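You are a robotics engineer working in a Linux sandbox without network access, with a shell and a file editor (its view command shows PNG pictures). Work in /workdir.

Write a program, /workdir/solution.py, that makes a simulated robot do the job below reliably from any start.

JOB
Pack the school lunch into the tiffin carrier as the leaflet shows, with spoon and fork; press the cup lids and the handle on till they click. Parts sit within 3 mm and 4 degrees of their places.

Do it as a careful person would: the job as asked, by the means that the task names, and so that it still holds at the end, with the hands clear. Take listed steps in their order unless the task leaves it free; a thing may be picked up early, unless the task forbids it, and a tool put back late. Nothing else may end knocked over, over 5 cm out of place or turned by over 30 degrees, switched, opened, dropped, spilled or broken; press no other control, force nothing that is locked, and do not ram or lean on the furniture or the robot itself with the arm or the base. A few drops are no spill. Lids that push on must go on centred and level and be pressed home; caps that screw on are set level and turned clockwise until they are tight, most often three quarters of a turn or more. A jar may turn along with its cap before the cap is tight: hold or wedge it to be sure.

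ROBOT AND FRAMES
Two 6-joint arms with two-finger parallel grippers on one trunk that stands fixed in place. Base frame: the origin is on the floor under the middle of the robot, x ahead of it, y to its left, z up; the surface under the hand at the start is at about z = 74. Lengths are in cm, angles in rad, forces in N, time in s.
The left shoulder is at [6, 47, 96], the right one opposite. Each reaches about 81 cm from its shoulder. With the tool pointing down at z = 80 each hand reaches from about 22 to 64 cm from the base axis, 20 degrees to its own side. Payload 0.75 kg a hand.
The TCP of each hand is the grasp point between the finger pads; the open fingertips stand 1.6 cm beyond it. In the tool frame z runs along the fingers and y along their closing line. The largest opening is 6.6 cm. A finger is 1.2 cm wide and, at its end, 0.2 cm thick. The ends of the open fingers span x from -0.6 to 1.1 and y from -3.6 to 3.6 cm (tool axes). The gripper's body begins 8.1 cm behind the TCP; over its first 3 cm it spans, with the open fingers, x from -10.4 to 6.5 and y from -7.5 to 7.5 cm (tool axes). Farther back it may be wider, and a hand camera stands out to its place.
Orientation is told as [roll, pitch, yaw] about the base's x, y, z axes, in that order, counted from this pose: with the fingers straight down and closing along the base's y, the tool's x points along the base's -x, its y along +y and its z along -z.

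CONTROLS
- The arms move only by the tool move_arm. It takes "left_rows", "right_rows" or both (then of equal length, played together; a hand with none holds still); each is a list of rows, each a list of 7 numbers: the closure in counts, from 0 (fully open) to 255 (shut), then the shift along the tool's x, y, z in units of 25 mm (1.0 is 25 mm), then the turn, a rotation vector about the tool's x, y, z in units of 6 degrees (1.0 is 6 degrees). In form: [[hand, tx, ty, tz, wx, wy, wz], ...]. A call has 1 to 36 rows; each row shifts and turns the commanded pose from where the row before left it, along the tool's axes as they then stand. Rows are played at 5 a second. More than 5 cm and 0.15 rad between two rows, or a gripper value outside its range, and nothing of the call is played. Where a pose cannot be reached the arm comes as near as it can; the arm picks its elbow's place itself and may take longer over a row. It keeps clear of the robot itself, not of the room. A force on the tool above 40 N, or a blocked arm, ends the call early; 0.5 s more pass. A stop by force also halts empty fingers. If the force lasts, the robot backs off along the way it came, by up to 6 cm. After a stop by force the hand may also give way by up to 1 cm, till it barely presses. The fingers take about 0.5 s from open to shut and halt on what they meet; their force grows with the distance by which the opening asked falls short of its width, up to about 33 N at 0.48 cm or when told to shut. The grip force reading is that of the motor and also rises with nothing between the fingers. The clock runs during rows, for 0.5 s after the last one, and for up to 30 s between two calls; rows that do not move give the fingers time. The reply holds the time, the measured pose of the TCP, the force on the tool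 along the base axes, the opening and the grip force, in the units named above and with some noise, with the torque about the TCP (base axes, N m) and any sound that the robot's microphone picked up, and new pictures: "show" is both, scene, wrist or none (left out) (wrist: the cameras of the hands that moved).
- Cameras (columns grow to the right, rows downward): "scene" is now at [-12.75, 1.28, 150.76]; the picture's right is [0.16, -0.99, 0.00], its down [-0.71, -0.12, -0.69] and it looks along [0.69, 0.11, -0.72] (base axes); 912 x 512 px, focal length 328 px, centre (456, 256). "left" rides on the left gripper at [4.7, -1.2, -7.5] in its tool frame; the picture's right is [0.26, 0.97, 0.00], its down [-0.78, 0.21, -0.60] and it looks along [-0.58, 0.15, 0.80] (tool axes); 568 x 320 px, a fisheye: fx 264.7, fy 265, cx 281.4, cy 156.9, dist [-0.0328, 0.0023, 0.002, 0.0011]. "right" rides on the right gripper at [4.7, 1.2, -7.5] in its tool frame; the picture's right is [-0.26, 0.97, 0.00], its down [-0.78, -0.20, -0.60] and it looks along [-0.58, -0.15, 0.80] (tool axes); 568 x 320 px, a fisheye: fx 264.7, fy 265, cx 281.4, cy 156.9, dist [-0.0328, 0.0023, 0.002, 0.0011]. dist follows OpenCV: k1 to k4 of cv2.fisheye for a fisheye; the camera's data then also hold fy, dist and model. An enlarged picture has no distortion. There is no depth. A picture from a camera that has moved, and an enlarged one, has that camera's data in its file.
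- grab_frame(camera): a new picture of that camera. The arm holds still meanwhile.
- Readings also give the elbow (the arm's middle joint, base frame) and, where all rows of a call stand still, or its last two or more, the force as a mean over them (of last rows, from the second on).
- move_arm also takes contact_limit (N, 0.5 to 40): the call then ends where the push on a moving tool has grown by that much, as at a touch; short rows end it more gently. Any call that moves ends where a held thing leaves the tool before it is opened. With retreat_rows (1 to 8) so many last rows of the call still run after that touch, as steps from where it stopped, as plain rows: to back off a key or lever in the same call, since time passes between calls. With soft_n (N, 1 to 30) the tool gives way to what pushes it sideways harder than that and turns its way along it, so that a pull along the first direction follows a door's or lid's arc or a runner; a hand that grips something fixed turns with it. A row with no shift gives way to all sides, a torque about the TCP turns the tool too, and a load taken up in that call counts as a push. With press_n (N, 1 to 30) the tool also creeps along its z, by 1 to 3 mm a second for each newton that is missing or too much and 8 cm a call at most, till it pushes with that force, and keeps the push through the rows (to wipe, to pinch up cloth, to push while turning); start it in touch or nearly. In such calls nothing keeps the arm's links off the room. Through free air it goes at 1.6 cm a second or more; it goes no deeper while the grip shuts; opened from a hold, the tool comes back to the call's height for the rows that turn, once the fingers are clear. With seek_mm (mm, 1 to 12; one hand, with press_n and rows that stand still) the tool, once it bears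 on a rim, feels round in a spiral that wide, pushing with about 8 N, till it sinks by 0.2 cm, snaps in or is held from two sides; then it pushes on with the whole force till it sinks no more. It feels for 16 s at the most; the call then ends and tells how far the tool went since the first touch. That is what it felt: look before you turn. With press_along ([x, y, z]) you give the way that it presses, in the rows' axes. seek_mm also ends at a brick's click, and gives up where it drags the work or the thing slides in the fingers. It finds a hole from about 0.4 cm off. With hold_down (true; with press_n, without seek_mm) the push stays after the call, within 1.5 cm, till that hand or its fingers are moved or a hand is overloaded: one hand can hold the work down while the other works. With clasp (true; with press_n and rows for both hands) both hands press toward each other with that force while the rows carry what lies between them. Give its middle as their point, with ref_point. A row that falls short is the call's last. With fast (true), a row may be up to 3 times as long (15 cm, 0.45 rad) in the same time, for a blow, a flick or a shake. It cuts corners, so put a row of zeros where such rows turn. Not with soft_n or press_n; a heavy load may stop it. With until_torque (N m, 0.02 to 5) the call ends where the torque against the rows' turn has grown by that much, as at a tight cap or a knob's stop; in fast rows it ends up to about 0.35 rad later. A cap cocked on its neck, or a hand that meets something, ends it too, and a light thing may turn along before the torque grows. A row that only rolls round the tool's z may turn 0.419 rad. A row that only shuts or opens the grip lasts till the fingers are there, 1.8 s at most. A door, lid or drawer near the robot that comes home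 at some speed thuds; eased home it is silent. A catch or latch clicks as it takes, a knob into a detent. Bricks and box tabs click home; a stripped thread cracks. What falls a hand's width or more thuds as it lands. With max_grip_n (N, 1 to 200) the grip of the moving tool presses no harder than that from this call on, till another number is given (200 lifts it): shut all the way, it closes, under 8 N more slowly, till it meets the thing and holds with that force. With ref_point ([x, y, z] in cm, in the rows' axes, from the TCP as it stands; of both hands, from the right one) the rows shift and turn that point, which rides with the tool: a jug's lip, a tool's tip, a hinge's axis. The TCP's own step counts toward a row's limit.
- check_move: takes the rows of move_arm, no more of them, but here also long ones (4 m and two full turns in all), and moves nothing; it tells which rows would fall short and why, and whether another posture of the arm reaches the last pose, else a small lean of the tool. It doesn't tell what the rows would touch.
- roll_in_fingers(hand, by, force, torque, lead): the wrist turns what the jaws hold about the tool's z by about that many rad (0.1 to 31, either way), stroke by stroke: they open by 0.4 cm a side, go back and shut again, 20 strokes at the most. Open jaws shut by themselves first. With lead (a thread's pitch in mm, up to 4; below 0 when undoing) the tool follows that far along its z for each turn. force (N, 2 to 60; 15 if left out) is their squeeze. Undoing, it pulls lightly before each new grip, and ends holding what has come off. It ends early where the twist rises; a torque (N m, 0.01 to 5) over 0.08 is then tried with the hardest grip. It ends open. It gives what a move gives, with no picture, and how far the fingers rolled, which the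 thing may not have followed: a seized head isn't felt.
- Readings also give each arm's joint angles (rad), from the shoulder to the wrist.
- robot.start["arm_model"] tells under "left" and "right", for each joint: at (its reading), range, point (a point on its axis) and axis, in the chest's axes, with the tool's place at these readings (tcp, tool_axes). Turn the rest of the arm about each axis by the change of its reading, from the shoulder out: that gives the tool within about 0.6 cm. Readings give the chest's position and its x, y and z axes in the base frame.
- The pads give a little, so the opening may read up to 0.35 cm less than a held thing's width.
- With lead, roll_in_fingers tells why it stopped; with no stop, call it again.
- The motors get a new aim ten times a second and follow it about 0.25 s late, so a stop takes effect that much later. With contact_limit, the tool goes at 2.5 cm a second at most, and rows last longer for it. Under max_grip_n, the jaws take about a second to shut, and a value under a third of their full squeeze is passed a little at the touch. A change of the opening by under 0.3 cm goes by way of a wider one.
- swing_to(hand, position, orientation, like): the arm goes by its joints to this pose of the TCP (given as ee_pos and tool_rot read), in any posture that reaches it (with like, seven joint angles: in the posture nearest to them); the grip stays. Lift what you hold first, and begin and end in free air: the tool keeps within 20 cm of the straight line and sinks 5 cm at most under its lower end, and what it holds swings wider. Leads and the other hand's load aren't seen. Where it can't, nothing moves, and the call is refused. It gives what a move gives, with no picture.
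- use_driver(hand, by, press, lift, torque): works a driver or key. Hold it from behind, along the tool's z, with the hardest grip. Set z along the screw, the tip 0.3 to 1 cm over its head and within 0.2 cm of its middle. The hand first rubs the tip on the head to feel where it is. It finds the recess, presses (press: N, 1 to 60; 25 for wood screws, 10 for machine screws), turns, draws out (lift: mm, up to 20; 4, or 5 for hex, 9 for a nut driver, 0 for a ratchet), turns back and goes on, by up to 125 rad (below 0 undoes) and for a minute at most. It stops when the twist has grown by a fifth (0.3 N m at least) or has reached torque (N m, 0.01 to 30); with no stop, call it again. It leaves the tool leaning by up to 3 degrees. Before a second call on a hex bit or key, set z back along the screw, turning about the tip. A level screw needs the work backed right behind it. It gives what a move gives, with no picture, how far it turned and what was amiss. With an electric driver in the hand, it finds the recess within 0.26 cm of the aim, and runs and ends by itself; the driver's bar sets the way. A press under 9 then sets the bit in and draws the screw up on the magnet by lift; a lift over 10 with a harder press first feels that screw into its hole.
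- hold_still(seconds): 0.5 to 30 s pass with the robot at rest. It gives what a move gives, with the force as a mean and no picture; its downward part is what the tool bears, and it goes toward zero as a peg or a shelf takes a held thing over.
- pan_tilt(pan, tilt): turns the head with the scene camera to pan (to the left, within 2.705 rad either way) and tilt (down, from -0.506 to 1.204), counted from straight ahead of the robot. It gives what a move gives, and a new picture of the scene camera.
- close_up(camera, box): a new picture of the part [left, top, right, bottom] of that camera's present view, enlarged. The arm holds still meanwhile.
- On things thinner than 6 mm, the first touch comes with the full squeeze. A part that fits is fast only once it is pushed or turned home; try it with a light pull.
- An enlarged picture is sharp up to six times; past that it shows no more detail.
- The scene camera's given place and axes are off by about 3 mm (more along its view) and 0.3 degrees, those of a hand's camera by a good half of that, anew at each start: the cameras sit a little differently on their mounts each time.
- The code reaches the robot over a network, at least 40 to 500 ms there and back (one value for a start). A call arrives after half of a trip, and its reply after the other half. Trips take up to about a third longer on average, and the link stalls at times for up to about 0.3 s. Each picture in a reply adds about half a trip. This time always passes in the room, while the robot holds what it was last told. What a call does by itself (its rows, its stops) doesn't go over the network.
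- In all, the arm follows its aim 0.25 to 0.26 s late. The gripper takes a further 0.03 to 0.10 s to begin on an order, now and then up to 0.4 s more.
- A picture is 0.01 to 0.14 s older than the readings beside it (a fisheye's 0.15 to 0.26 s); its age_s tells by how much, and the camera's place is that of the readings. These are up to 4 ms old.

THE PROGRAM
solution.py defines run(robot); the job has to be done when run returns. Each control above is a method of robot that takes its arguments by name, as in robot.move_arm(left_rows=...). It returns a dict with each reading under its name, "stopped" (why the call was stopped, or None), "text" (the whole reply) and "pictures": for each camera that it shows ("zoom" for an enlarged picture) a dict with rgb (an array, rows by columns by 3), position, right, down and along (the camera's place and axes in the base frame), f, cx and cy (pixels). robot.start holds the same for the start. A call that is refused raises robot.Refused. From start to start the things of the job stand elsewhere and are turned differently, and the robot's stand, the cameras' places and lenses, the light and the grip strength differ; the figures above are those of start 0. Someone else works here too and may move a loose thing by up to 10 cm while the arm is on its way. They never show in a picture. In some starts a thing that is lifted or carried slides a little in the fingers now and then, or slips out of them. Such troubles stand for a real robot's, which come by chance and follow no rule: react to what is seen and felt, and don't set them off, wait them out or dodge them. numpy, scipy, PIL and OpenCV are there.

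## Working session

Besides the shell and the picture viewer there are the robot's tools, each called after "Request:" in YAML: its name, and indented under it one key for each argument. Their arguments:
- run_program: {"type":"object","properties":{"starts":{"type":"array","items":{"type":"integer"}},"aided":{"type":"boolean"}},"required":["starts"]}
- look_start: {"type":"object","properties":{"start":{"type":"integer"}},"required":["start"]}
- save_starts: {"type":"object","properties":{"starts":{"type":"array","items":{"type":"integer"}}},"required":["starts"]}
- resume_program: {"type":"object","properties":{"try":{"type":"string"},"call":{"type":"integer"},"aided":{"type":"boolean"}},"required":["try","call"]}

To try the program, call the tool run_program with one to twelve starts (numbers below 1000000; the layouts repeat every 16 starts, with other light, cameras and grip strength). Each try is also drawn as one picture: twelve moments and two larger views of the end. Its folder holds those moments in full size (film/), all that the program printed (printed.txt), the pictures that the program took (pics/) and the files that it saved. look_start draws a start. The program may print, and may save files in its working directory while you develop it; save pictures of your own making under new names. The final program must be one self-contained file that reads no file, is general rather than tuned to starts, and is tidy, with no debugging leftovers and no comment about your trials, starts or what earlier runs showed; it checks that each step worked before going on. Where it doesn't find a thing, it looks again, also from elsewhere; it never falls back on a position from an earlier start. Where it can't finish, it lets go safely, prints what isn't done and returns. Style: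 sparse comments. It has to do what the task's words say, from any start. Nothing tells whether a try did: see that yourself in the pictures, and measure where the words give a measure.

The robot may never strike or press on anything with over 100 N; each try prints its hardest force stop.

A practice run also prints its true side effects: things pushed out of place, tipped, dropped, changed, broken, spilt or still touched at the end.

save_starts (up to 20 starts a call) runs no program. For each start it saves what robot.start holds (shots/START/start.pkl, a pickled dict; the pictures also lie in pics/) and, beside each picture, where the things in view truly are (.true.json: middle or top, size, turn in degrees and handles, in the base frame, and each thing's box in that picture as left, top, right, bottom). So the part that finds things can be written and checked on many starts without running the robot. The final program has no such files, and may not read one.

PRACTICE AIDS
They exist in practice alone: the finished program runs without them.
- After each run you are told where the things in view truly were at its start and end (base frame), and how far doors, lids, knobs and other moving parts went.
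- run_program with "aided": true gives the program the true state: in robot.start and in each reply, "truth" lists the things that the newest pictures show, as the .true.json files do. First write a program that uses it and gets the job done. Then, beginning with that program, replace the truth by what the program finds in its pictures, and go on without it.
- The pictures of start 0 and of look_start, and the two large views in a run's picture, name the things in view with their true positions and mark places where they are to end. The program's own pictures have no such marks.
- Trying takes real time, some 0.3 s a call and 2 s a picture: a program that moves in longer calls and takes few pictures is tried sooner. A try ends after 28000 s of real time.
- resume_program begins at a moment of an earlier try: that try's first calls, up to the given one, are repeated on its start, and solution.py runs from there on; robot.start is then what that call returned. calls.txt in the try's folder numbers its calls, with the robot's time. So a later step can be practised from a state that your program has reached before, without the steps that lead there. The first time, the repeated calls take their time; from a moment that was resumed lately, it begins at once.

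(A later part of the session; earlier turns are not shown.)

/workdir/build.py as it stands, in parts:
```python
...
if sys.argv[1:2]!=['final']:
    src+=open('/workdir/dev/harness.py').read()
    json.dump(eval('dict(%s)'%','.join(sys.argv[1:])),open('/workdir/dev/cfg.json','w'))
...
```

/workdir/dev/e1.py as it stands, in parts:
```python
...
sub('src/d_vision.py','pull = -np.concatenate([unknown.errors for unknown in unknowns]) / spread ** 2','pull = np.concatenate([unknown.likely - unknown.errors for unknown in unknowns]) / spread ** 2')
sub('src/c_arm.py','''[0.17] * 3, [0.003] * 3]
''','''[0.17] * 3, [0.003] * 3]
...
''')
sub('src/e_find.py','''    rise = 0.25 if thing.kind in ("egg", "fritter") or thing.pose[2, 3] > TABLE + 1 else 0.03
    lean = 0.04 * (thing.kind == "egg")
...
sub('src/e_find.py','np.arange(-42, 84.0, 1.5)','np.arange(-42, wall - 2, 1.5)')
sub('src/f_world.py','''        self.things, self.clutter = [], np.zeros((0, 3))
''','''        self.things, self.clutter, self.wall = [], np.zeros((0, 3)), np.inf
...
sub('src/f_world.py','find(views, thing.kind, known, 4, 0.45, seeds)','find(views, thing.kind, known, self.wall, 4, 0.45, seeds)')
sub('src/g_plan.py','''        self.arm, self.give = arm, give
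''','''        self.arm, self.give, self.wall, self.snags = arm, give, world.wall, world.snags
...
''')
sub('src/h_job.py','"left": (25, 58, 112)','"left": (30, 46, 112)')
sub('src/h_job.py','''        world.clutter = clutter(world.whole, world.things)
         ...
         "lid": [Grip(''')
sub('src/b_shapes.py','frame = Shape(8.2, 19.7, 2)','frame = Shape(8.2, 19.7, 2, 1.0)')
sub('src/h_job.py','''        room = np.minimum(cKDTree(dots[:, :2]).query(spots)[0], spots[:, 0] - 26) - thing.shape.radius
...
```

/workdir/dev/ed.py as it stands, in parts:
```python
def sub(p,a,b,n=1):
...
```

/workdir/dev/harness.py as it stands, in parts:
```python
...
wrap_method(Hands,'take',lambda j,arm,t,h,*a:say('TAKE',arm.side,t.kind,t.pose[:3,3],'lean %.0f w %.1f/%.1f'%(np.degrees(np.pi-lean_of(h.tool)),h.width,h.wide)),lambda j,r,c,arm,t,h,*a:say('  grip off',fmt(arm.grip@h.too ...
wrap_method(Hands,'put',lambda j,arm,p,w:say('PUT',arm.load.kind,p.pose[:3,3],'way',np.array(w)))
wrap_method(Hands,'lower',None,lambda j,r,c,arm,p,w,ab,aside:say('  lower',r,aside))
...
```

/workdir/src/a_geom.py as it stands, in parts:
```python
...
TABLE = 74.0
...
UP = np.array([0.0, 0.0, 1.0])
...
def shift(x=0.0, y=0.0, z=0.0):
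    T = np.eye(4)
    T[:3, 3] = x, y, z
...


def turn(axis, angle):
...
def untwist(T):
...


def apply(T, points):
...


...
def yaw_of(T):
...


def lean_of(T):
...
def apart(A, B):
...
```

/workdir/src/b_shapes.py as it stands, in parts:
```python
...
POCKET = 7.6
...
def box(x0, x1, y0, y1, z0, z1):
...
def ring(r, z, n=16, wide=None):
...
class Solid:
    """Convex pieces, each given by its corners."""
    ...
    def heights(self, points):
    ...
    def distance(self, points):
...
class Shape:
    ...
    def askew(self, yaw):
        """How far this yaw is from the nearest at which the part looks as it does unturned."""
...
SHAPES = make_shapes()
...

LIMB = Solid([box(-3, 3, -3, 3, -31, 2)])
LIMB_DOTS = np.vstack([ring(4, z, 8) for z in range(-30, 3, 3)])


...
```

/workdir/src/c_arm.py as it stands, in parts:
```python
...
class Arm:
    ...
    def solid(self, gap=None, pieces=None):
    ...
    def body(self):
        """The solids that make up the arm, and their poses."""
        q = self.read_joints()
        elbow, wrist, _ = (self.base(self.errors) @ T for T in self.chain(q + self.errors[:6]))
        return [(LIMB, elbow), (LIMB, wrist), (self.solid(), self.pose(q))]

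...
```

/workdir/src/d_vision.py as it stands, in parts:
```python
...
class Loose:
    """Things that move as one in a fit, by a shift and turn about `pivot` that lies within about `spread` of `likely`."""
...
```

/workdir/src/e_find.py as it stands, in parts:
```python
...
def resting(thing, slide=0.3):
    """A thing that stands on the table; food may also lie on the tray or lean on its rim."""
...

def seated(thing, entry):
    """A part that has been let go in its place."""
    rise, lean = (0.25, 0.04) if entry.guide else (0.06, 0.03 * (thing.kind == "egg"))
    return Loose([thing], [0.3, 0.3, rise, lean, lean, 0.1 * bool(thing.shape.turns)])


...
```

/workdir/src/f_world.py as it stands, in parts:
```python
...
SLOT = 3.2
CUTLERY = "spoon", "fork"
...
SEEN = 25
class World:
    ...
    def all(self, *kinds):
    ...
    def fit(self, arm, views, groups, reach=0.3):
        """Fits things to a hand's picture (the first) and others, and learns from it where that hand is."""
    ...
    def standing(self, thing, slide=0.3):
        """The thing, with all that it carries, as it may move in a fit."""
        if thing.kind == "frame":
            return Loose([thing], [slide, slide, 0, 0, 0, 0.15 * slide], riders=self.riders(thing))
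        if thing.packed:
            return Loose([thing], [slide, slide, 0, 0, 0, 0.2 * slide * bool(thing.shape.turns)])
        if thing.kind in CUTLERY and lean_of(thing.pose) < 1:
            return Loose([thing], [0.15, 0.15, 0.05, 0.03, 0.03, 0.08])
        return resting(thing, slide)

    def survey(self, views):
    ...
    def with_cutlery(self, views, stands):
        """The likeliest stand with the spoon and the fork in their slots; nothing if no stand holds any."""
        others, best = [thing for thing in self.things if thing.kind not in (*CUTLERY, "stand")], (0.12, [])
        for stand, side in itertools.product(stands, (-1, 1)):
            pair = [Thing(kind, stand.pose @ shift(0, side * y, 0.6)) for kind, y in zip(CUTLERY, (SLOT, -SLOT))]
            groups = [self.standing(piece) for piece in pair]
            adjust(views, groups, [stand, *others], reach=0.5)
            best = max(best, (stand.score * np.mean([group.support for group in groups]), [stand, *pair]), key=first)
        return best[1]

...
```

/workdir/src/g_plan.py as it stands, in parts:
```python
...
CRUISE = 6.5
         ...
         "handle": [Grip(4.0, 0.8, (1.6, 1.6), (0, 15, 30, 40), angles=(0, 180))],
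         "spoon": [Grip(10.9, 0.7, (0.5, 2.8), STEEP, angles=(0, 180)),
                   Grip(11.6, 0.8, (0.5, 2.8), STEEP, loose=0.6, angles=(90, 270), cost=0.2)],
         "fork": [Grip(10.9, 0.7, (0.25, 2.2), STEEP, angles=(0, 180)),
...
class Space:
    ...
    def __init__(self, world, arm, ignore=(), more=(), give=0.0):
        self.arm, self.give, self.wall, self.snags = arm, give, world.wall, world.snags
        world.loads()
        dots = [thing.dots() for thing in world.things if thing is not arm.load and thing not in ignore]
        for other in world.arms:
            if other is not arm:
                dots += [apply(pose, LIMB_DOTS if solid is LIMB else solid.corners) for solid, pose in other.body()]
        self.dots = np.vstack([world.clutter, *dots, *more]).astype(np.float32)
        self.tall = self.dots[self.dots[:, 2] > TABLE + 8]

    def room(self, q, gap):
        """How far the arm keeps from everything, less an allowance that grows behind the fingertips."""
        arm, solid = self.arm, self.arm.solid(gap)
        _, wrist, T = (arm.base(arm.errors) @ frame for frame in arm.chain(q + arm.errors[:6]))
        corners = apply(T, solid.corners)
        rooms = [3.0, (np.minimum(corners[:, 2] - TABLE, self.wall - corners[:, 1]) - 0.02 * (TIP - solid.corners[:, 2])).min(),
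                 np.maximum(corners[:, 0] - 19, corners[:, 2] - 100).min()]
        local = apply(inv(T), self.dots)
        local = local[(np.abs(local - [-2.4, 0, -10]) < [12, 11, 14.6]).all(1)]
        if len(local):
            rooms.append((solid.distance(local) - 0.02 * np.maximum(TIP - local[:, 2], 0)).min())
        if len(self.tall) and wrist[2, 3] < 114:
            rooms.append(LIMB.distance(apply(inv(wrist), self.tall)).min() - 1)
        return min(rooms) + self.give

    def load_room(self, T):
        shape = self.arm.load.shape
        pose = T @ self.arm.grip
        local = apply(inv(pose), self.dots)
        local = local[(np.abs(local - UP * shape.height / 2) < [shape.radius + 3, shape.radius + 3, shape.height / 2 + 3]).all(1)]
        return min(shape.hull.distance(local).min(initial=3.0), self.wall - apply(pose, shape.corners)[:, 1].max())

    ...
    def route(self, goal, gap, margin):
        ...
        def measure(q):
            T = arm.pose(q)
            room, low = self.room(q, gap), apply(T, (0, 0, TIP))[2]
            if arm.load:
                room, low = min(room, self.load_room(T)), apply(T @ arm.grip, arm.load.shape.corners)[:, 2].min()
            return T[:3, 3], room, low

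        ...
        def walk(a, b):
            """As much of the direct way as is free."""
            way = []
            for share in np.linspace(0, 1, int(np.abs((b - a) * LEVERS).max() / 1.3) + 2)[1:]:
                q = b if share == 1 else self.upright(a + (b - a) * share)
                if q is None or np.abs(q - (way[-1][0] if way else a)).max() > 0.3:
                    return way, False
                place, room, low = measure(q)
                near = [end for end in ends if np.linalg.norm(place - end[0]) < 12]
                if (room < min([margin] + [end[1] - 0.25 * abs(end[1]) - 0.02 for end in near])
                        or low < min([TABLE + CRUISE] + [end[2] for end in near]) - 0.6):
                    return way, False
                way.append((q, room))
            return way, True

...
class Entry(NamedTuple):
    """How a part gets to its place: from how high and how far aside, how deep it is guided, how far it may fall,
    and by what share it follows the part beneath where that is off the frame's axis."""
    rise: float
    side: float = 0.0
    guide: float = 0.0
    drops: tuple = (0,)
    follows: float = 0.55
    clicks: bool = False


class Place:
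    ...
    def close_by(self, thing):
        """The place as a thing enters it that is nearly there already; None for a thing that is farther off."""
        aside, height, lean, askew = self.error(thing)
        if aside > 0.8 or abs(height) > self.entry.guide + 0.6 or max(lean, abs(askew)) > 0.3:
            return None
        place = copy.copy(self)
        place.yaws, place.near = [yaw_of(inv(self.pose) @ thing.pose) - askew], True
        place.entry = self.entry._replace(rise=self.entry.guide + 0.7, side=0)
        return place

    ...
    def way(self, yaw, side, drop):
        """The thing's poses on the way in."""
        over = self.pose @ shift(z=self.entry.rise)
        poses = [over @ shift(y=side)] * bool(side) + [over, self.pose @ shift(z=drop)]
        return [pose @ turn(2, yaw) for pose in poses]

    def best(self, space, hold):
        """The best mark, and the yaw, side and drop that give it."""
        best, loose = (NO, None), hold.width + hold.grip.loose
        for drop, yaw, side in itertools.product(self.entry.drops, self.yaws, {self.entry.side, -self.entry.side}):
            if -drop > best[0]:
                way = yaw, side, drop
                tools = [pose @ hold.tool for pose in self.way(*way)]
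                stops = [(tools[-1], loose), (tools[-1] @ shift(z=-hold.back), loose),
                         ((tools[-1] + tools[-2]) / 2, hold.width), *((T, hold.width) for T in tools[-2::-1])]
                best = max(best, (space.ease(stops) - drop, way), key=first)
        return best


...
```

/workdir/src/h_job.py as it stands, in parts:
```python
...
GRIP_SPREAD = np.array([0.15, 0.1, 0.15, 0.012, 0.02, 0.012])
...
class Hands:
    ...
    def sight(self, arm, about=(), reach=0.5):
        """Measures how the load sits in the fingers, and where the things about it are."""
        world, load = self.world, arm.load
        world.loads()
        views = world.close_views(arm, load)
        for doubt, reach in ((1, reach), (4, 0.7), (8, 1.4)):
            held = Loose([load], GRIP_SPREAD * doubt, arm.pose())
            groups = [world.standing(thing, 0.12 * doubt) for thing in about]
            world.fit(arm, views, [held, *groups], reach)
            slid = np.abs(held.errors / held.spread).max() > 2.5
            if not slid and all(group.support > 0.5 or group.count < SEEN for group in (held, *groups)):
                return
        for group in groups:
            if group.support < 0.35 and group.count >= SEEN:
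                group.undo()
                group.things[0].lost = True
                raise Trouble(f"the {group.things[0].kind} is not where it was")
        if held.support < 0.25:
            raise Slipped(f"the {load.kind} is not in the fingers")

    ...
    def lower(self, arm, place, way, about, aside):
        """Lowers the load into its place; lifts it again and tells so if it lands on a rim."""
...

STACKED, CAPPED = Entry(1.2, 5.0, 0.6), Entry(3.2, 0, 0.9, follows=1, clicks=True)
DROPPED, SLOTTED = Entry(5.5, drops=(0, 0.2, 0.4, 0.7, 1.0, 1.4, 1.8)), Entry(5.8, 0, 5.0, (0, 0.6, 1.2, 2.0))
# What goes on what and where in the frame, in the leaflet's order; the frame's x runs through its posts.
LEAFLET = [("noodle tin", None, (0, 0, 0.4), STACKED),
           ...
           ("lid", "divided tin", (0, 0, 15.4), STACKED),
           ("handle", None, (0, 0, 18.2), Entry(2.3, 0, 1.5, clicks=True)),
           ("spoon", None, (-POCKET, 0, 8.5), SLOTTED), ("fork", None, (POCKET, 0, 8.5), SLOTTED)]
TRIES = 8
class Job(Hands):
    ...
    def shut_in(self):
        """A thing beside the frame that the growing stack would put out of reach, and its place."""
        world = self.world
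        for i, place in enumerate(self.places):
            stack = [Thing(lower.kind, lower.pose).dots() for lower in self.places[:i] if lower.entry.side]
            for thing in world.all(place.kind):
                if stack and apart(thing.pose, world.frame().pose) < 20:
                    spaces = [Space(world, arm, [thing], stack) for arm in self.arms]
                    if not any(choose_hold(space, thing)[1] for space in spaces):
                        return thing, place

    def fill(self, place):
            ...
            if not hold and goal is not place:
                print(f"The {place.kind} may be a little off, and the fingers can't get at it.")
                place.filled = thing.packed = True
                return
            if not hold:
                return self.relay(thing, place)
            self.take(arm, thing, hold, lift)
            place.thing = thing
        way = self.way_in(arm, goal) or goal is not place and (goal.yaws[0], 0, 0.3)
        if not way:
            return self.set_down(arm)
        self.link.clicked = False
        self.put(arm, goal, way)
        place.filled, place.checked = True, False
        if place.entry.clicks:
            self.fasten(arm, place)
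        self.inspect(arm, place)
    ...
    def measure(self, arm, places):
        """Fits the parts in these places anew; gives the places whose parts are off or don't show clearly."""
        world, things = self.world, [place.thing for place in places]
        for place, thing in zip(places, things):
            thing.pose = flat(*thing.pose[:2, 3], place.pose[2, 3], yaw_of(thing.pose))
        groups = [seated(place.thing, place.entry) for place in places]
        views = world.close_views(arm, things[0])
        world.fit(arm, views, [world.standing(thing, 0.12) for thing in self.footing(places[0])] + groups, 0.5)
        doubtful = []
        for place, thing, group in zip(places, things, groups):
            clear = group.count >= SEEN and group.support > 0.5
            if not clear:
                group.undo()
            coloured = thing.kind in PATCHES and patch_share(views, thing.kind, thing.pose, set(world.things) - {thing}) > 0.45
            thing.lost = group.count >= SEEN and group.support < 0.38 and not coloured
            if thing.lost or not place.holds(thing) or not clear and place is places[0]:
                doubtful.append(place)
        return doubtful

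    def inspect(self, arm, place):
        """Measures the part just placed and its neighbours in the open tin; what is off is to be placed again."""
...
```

View /workdir/pics/a.png

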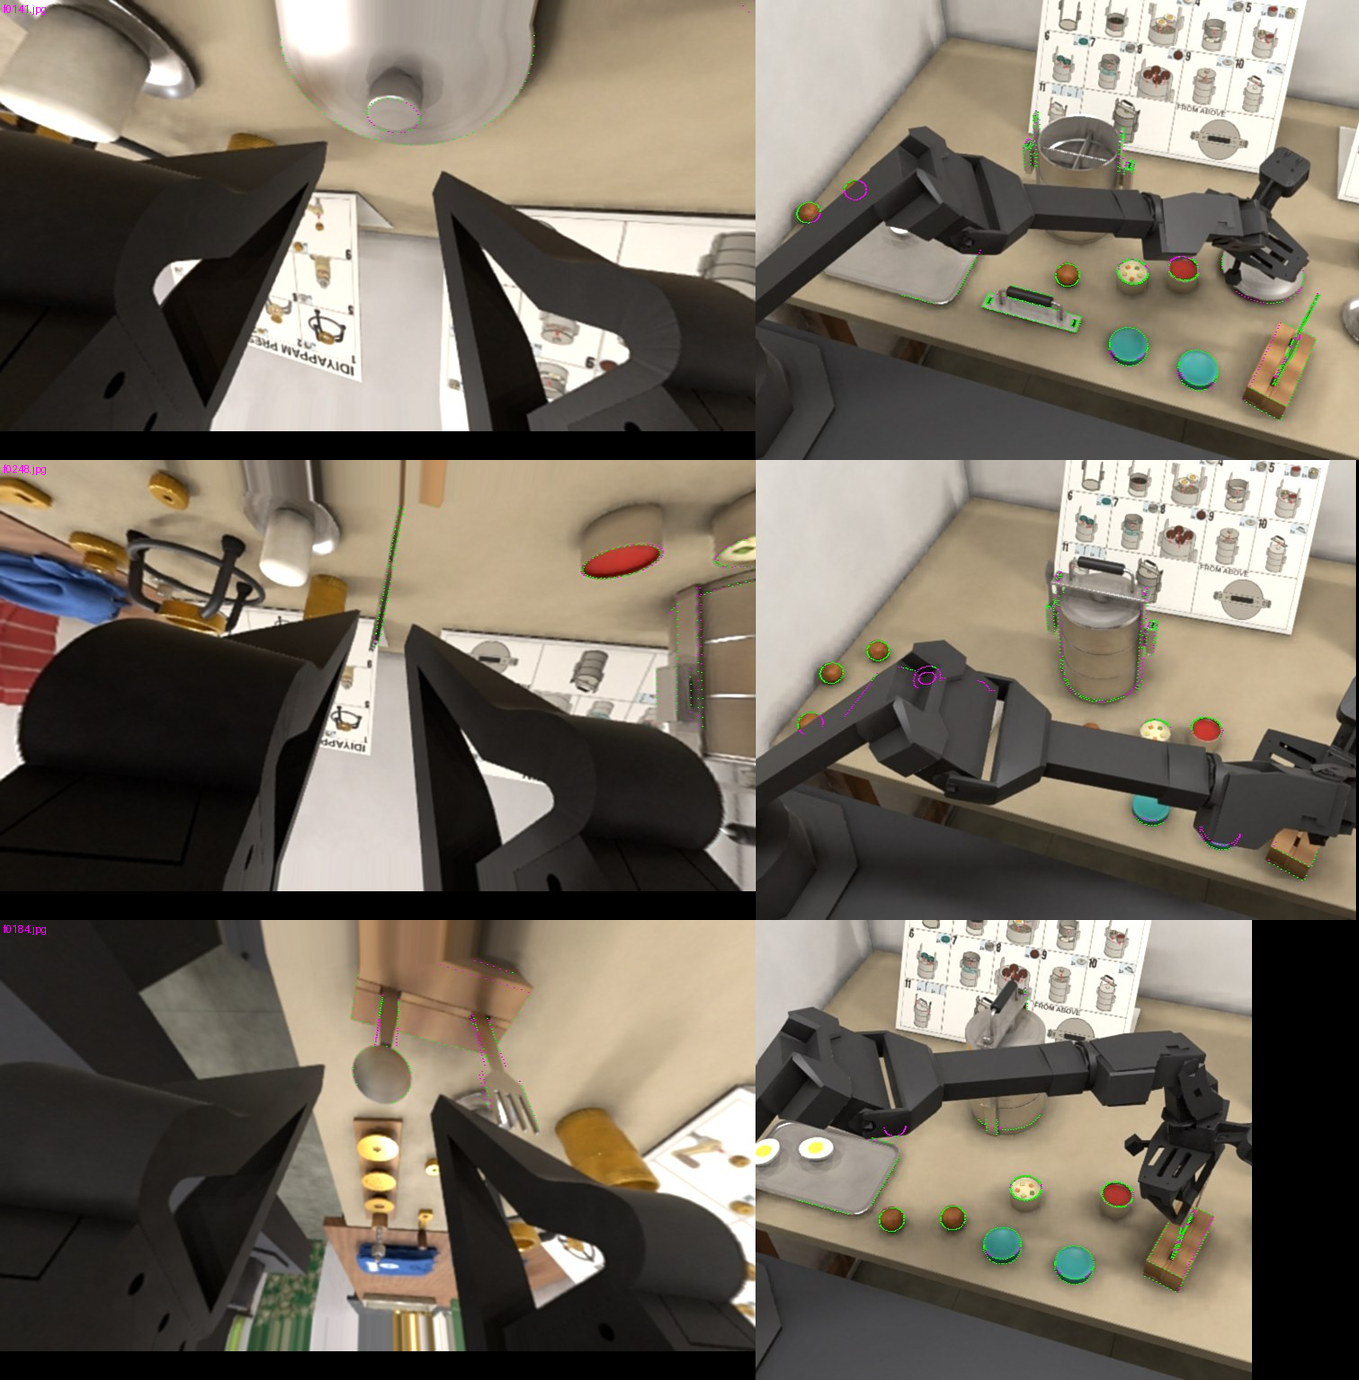

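```bash
cd /workdir/dev; cat > e2.py <<'E'
from ed import sub
sub('src/b_shapes.py','''LIMB = Solid([box(-3, 3, -3, 3, -31, 2)])
LIMB_DOTS = np.vstack([ring(4, z, 8) for z in range(-30, 3, 3)])
''','''UPPER_ARM = Solid([box(-9.5, 4.5, -5, 5, -31, 4.5)])
FOREARM = Solid([box(-4, 4, -4, 4, -31, 3), box(-4, 4, -6, 6, -33, -19)])
LIMB_DOTS = np.vstack([ring(4.5, z, 8) for z in range(-30, 3, 3)])
''')
sub('src/c_arm.py','[(LIMB, elbow), (LIMB, wrist),','[(UPPER_ARM, elbow), (FOREARM, wrist),')
sub('src/g_plan.py','LIMB_DOTS if solid is LIMB else solid.corners','LIMB_DOTS if solid in (UPPER_ARM, FOREARM) else solid.corners')
sub('src/g_plan.py','LIMB.distance(apply(inv(wrist), self.tall)).min() - 1)','FOREARM.distance(apply(inv(wrist), self.tall)).min())')
# stand-off points
sub('src/g_plan.py','''    def load_room(self, T):
        shape = self.arm.load.shape
        pose = T @ self.arm.grip
''','''    def room_for(self, shape, pose):
        """How far a thing at this pose keeps from everything."""
''')
sub('src/g_plan.py','min(room, self.load_room(T))','min(room, self.room_for(arm.load.shape, T @ arm.grip))')
sub('src/g_plan.py','''                near = [end for end in ends if np.linalg.norm(place - end[0]) < 12]
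                if (room < min([margin] + [end[1] - 0.25 * abs(end[1]) - 0.02 for end in near])
                        or low < min([TABLE + CRUISE] + [end[2] for end in near]) - 0.6):
                    return way, False
''','''                near = [(far, *end[1:]) for end in ends for far in [np.linalg.norm(place - end[0])] if far < 12]
                if (room < min([margin] + [tight - 0.25 * abs(tight) - 0.03 + 0.05 * margin * far for far, tight, _ in near])
                        or low < min([TABLE + CRUISE] + [end[2] for end in near]) - 0.6):
                    return way, False
''')
sub('src/g_plan.py','''    """How a part gets to its place: from how high and how far aside, how deep it is guided, how far it may fall,
    and by what share it follows the part beneath where that is off the frame's axis."""
    rise: float
    side: float = 0.0
''','''    """How a part gets to its place: from how high and from which sides, how deep it is guided, how far it may fall,
    and by what share it follows the part beneath where that is off the frame's axis."""
    rise: float
    sides: tuple = ()
''')
sub('src/g_plan.py','rise=self.entry.guide + 0.7, side=0)','rise=self.entry.guide + 0.7, sides=())')
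sub('src/g_plan.py','''poses = [over @ shift(y=side)] * bool(side) + [over,''','''poses = [over @ shift(*side)] * bool(side) + [over,''')
sub('src/g_plan.py','''    def best(self, space, hold):''','''    def sides(self, space):
        """The offsets from which the thing can come in, each high enough to pass over what stands there."""
        def free(side):
            poses = (self.pose @ shift(*np.multiply(side, share) + UP * self.entry.rise) for share in (1, 0.8, 0.6, 0.4))
            return all(space.room_for(SHAPES[self.kind], pose) > room for pose, room in zip(poses, (0.7, 0.5, 0.2, 0.1)))
        raised = [[(*side, z) for z in (0.4, 3, 8)] for side in self.entry.sides]
        return [next(filter(free, heights), heights[1]) for heights in raised] or [()]

    def best(self, space, hold):''')
sub('src/g_plan.py','self.yaws, {self.entry.side, -self.entry.side}):','self.yaws, self.sides(space)):')
sub('src/h_job.py','goal is not place and (goal.yaws[0], 0, 0.3)','goal is not place and (goal.yaws[0], (), 0.3)')
sub('src/h_job.py','for lower in self.places[:i] if lower.entry.side]','for lower in self.places[:i] if lower.entry is STACKED]')
sub('src/h_job.py','''STACKED, CAPPED = Entry(1.2, 5.0, 0.6), Entry(3.2, 0, 0.9, follows=1, clicks=True)
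DROPPED, SLOTTED = Entry(5.5, drops=(0, 0.2, 0.4, 0.7, 1.0, 1.4, 1.8)), Entry(5.8, 0, 5.0, (0, 0.6, 1.2, 2.0))
''','''STACKED, CAPPED = Entry(1.2, ((0, 5), (0, -5)), 0.6), Entry(3.2, (), 0.9, follows=1, clicks=True)
DROPPED = Entry(5.5, drops=(0, 0.2, 0.4, 0.7, 1.0, 1.4, 1.8))
SLOTTED = {out: Entry(5.8, ((1.8 * out, 0), (0.7 * out, 3), (0.7 * out, -3)), 5.0, (0, 0.6, 1.2, 2.0)) for out in (-1, 1)}
''')
sub('src/h_job.py','Entry(2.3, 0, 1.5, clicks=True)','Entry(2.8, (), 1.5, clicks=True)')
sub('src/h_job.py','''           ("spoon", None, (-POCKET, 0, 8.5), SLOTTED), ("fork", None, (POCKET, 0, 8.5), SLOTTED)]''','''           *((piece, None, (out * POCKET, 0, 8.5), SLOTTED[out]) for piece, out in (("spoon", -1), ("fork", 1)))]''')
# cutlery
sub('src/g_plan.py','STEEP, angles=(0, 180)),','STEEP, angles=(0, 180), cost=0.5),',2)
sub('src/g_plan.py','angles=(90, 270), cost=0.2)','angles=(90, 270))',2)
sub('src/f_world.py','''        if thing.kind in CUTLERY and lean_of(thing.pose) < 1:
            return Loose([thing], [0.15, 0.15, 0.05, 0.03, 0.03, 0.08])
        return resting(thing, slide)
''','''        slots = [stand.pose @ shift(0, y, 0.6) for stand in self.all("stand") for y in (SLOT, -SLOT)]
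        slot = thing.kind in CUTLERY and next((slot for slot in slots if apart(slot, thing.pose) < 2), None)
        return slotted(thing, slot) if isinstance(slot, np.ndarray) else resting(thing, slide)
''')
sub('src/f_world.py','''            groups = [self.standing(piece) for piece in pair]
''','''            groups = [slotted(piece, piece.pose) for piece in pair]
''')
sub('src/e_find.py','''def seated(thing, entry):''','''def slotted(piece, slot):
    """A spoon or fork that stands in a slot, which sets its turn."""
    off = inv(piece.pose) @ slot
    off = off @ turn(2, piece.shape.askew(yaw_of(off)) - yaw_of(off))
    return Loose([piece], [0.15, 0.15, 0.05, 0.03, 0.03, 0.005], likely=untwist(off))


def seated(thing, entry):''')
# sight
sub('src/h_job.py','''        for doubt, reach in ((1, reach), (4, 0.7), (8, 1.4)):
            held = Loose([load], GRIP_SPREAD * doubt, arm.pose())
            groups = [world.standing(thing, 0.12 * doubt) for thing in about]
            world.fit(arm, views, [held, *groups], reach)
            slid = np.abs(held.errors / held.spread).max() > 2.5
            if not slid and all(group.support > 0.5 or group.count < SEEN for group in (held, *groups)):
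                return
''','''        doubtful = []
        for doubt, reach in ((1, reach), (4, 0.7), (8, 1.4)):
            held = Loose([load], GRIP_SPREAD * (doubt if load in doubtful else 1), arm.pose())
            groups = [world.standing(thing, 0.12 * (doubt if thing in doubtful else 1)) for thing in about]
            if load.kind in CUTLERY:
                held = Loose([load], np.r_[[held.spread[0]] * 3, [held.spread[4]] * 2, 0.002], load.pose @ shift(z=arm.hold.grip.z))
            world.fit(arm, views, [held, *groups], reach)
            doubtful = [group.things[0] for group in (held, *groups)
                        if group.support < 0.5 and group.count >= SEEN or np.abs(group.errors / group.spread).max() > 2.5]
            if not doubtful:
                return
''')
sub('dev/harness.py',"'way',np.array(w)))","'way %.2f'%w[0],w[1],w[2]))")
E
python3 e2.py; cd ..; python3 - <<'E'
import sys; sys.path.insert(0,'dev')
from ed import sub
sub('src/f_world.py','''        slots = [stand.pose @ shift(0, y, 0.6) for stand in self.all("stand") for y in (SLOT, -SLOT)]
        slot = thing.kind in CUTLERY and next((slot for slot in slots if apart(slot, thing.pose) < 2), None)
        return slotted(thing, slot) if isinstance(slot, np.ndarray) else resting(thing, slide)
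''','''        for stand, y in itertools.product(self.all("stand"), (SLOT, -SLOT)):
            slot = stand.pose @ shift(0, y, 0.6)
            if thing.kind in CUTLERY and apart(slot, thing.pose) < 2 and lean_of(thing.pose) < 0.5:
                return slotted(thing, slot)
        return resting(thing, slide)
''')
E
python3 build.py final && cd dev && export OMP_NUM_THREADS=1 OPENBLAS_NUM_THREADS=1 && (timeout 570 python3 t21.py 0 5 10 11 > o1.txt 2>&1 & timeout 570 python3 t21.py 13 14 15 9 > o2.txt 2>&1; wait; cat o1.txt o2.txt)
```

```text
0 73s shut:None | noo -0.0 l0 | egg -0.6 l6 w5.1 | egg -0.6 l14 w5.1 | pla -0.0 l0 | sau -0.4 l21 | ste -0.4 l8 | cup -0.4 l8 | cup -0.5 l8 | div -0.3 l30 | fri -2.9 l30 d1.4 w3.5 | fri -1.1 l15 d0.4 w3.3 | fri -1.0 l15 d0.4 w3.3 | fri -1.1 l15 d0.4 w3.3 | lidRr -0.0 l0 | han -0.1 l0 | spo -0.9 l30 w2.8 | for -0.7 l45 w0.2
5 88s shut:None | noo -0.0 l0 | egg -0.6 l10 w5.1 | egg -0.5 l10 w5.1 | pla -0.0 l0 | sau -0.4 l21 | ste -0.4 l8 | cup -0.4 l8 | cup -0.5 l8 | div -0.0 l0 | fri -1.0 l15 d0.4 w3.3 | fri -1.1 l8 d0.4 w3.3 | fri -1.0 l15 d0.4 w3.3 | fri -1.2 l15 d0.4 w3.3 | lid -0.4 l40 | han -0.2 l15 | spo -0.6 l15 w0.5 | for -1.1 l30 w2.2
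10 99s shut:None | noo -0.0 l0 | eggRl -0.6 l6 w5.1 | egg -1.2 l18 d0.3 w5.1 | pla -0.0 l0 | sauRr -0.4 l21 | ste -0.5 l8 | cup -0.4 l8 | cup -0.5 l8 | div -0.2 l15 | fri -1.0 l15 d0.4 w3.3 | fri -1.0 l15 d0.4 w3.3 | fri -1.1 l15 d0.4 w3.3 | fri -1.0 l15 d0.4 w3.3 | lidRr -0.0 l0 | han -0.1 l0 | spo -0.8 l15 w2.8 | for -0.7 l45 w0.2
11 105s shut:egg | noo -0.0 l0 | eggRl -0.9 l45 w5.1 | eggR!!! -0.5 l14 w5.1 | pla -0.0 l0 | sauRr -0.4 l17 | ste -0.5 l8 | cup -0.4 l8 | cup -0.5 l8 | div -0.4 l30 | fri -1.0 l15 d0.4 w3.3 | fri -1.1 l15 d0.4 w3.3 | fri -1.7 l22 d0.7 w3.3 | fri -1.2 l8 d0.4 w3.3 | lidRr -0.1 l15 | han -0.3 l30 | spo -0.9 l30 w2.8 | for -0.8 l45 w0.2
13 91s shut:None | noo -0.0 l0 | eggRl -0.5 l10 w5.1 | egg -0.5 l10 w5.1 | pla -0.0 l0 | sau -0.5 l21 | ste -0.5 l8 | cup -0.4 l8 | cup -0.5 l8 | div -0.3 l30 | fri -1.1 l15 d0.4 w3.3 | fri -1.0 l15 d0.4 w3.3 | fri -1.0 l15 d0.4 w3.3 | fri -1.0 l15 d0.4 w3.3 | lidRr -0.0 l0 | han -0.2 l15 | spo -0.7 l15 w0.5 | for -0.7 l45 w0.2
14 84s shut:None | noo -0.0 l0 | egg -1.2 l45 w5.1 | egg -0.5 l10 w5.1 | pla -0.0 l0 | sau -0.5 l17 | ste -0.4 l8 | cup -0.4 l8 | cup -0.5 l8 | div -0.0 l0 | fri -1.0 l15 d0.4 w3.3 | fri -1.0 l15 d0.4 w3.3 | fri -1.0 l15 d0.4 w3.3 | fri -1.2 l15 d0.4 w3.3 | lid -0.8 l50 | han -0.1 l0 | spo -0.8 l15 w2.8 | for -0.7 l45 w0.2
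15 85s shut:None | noo -0.0 l0 | egg -0.6 l6 w5.1 | egg -0.5 l10 w5.1 | pla -0.0 l0 | sauRr -0.4 l21 | ste -0.4 l8 | cup -0.4 l8 | cup -0.5 l8 | div -0.3 l30 | fri -1.0 l15 d0.4 w3.3 | fri -1.0 l15 d0.4 w3.3 | fri -2.7 l30 d1.4 w3.5 | fri -1.0 l15 d0.4 w3.3 | lidRr -0.0 l0 | han -0.2 l15 | spo -0.8 l15 w2.8 | for -1.0 l30 w2.2
9 92s shut:None | noo -0.0 l0 | eggRl -0.9 l45 w5.1 | egg -0.5 l10 w5.1 | pla -0.0 l0 | sauRr -0.5 l21 | ste -0.4 l8 | cup -0.4 l8 | cup -0.5 l8 | div -0.3 l30 | fri -1.0 l15 d0.4 w3.3 | fri -1.0 l15 d0.4 w3.3 | fri -1.0 l15 d0.4 w3.3 | fri -1.1 l8 d0.4 w3.3 | lidRr -0.1 l0 | han -0.2 l15 | spo -0.7 l15 w0.5 | for -0.7 l30 w0.2
```

```bash
cd /workdir; ls; wc -l src/*.py; ls runs | tail -8; df -h /workdir | tail -1
```

```text
build.py
dev
mont.py
pics
runs
shots
solution.py
src
start0
   103 src/a_geom.py
   258 src/b_shapes.py
   276 src/c_arm.py
   277 src/d_vision.py
   175 src/e_find.py
   163 src/f_world.py
   296 src/g_plan.py
   533 src/h_job.py
  2081 total
017_start6
018_start3
018_start5
019_start0
019_start8
020_start0
020_start5
020_start8
/dev/vda        252G  2.0G   80G   3% /
```

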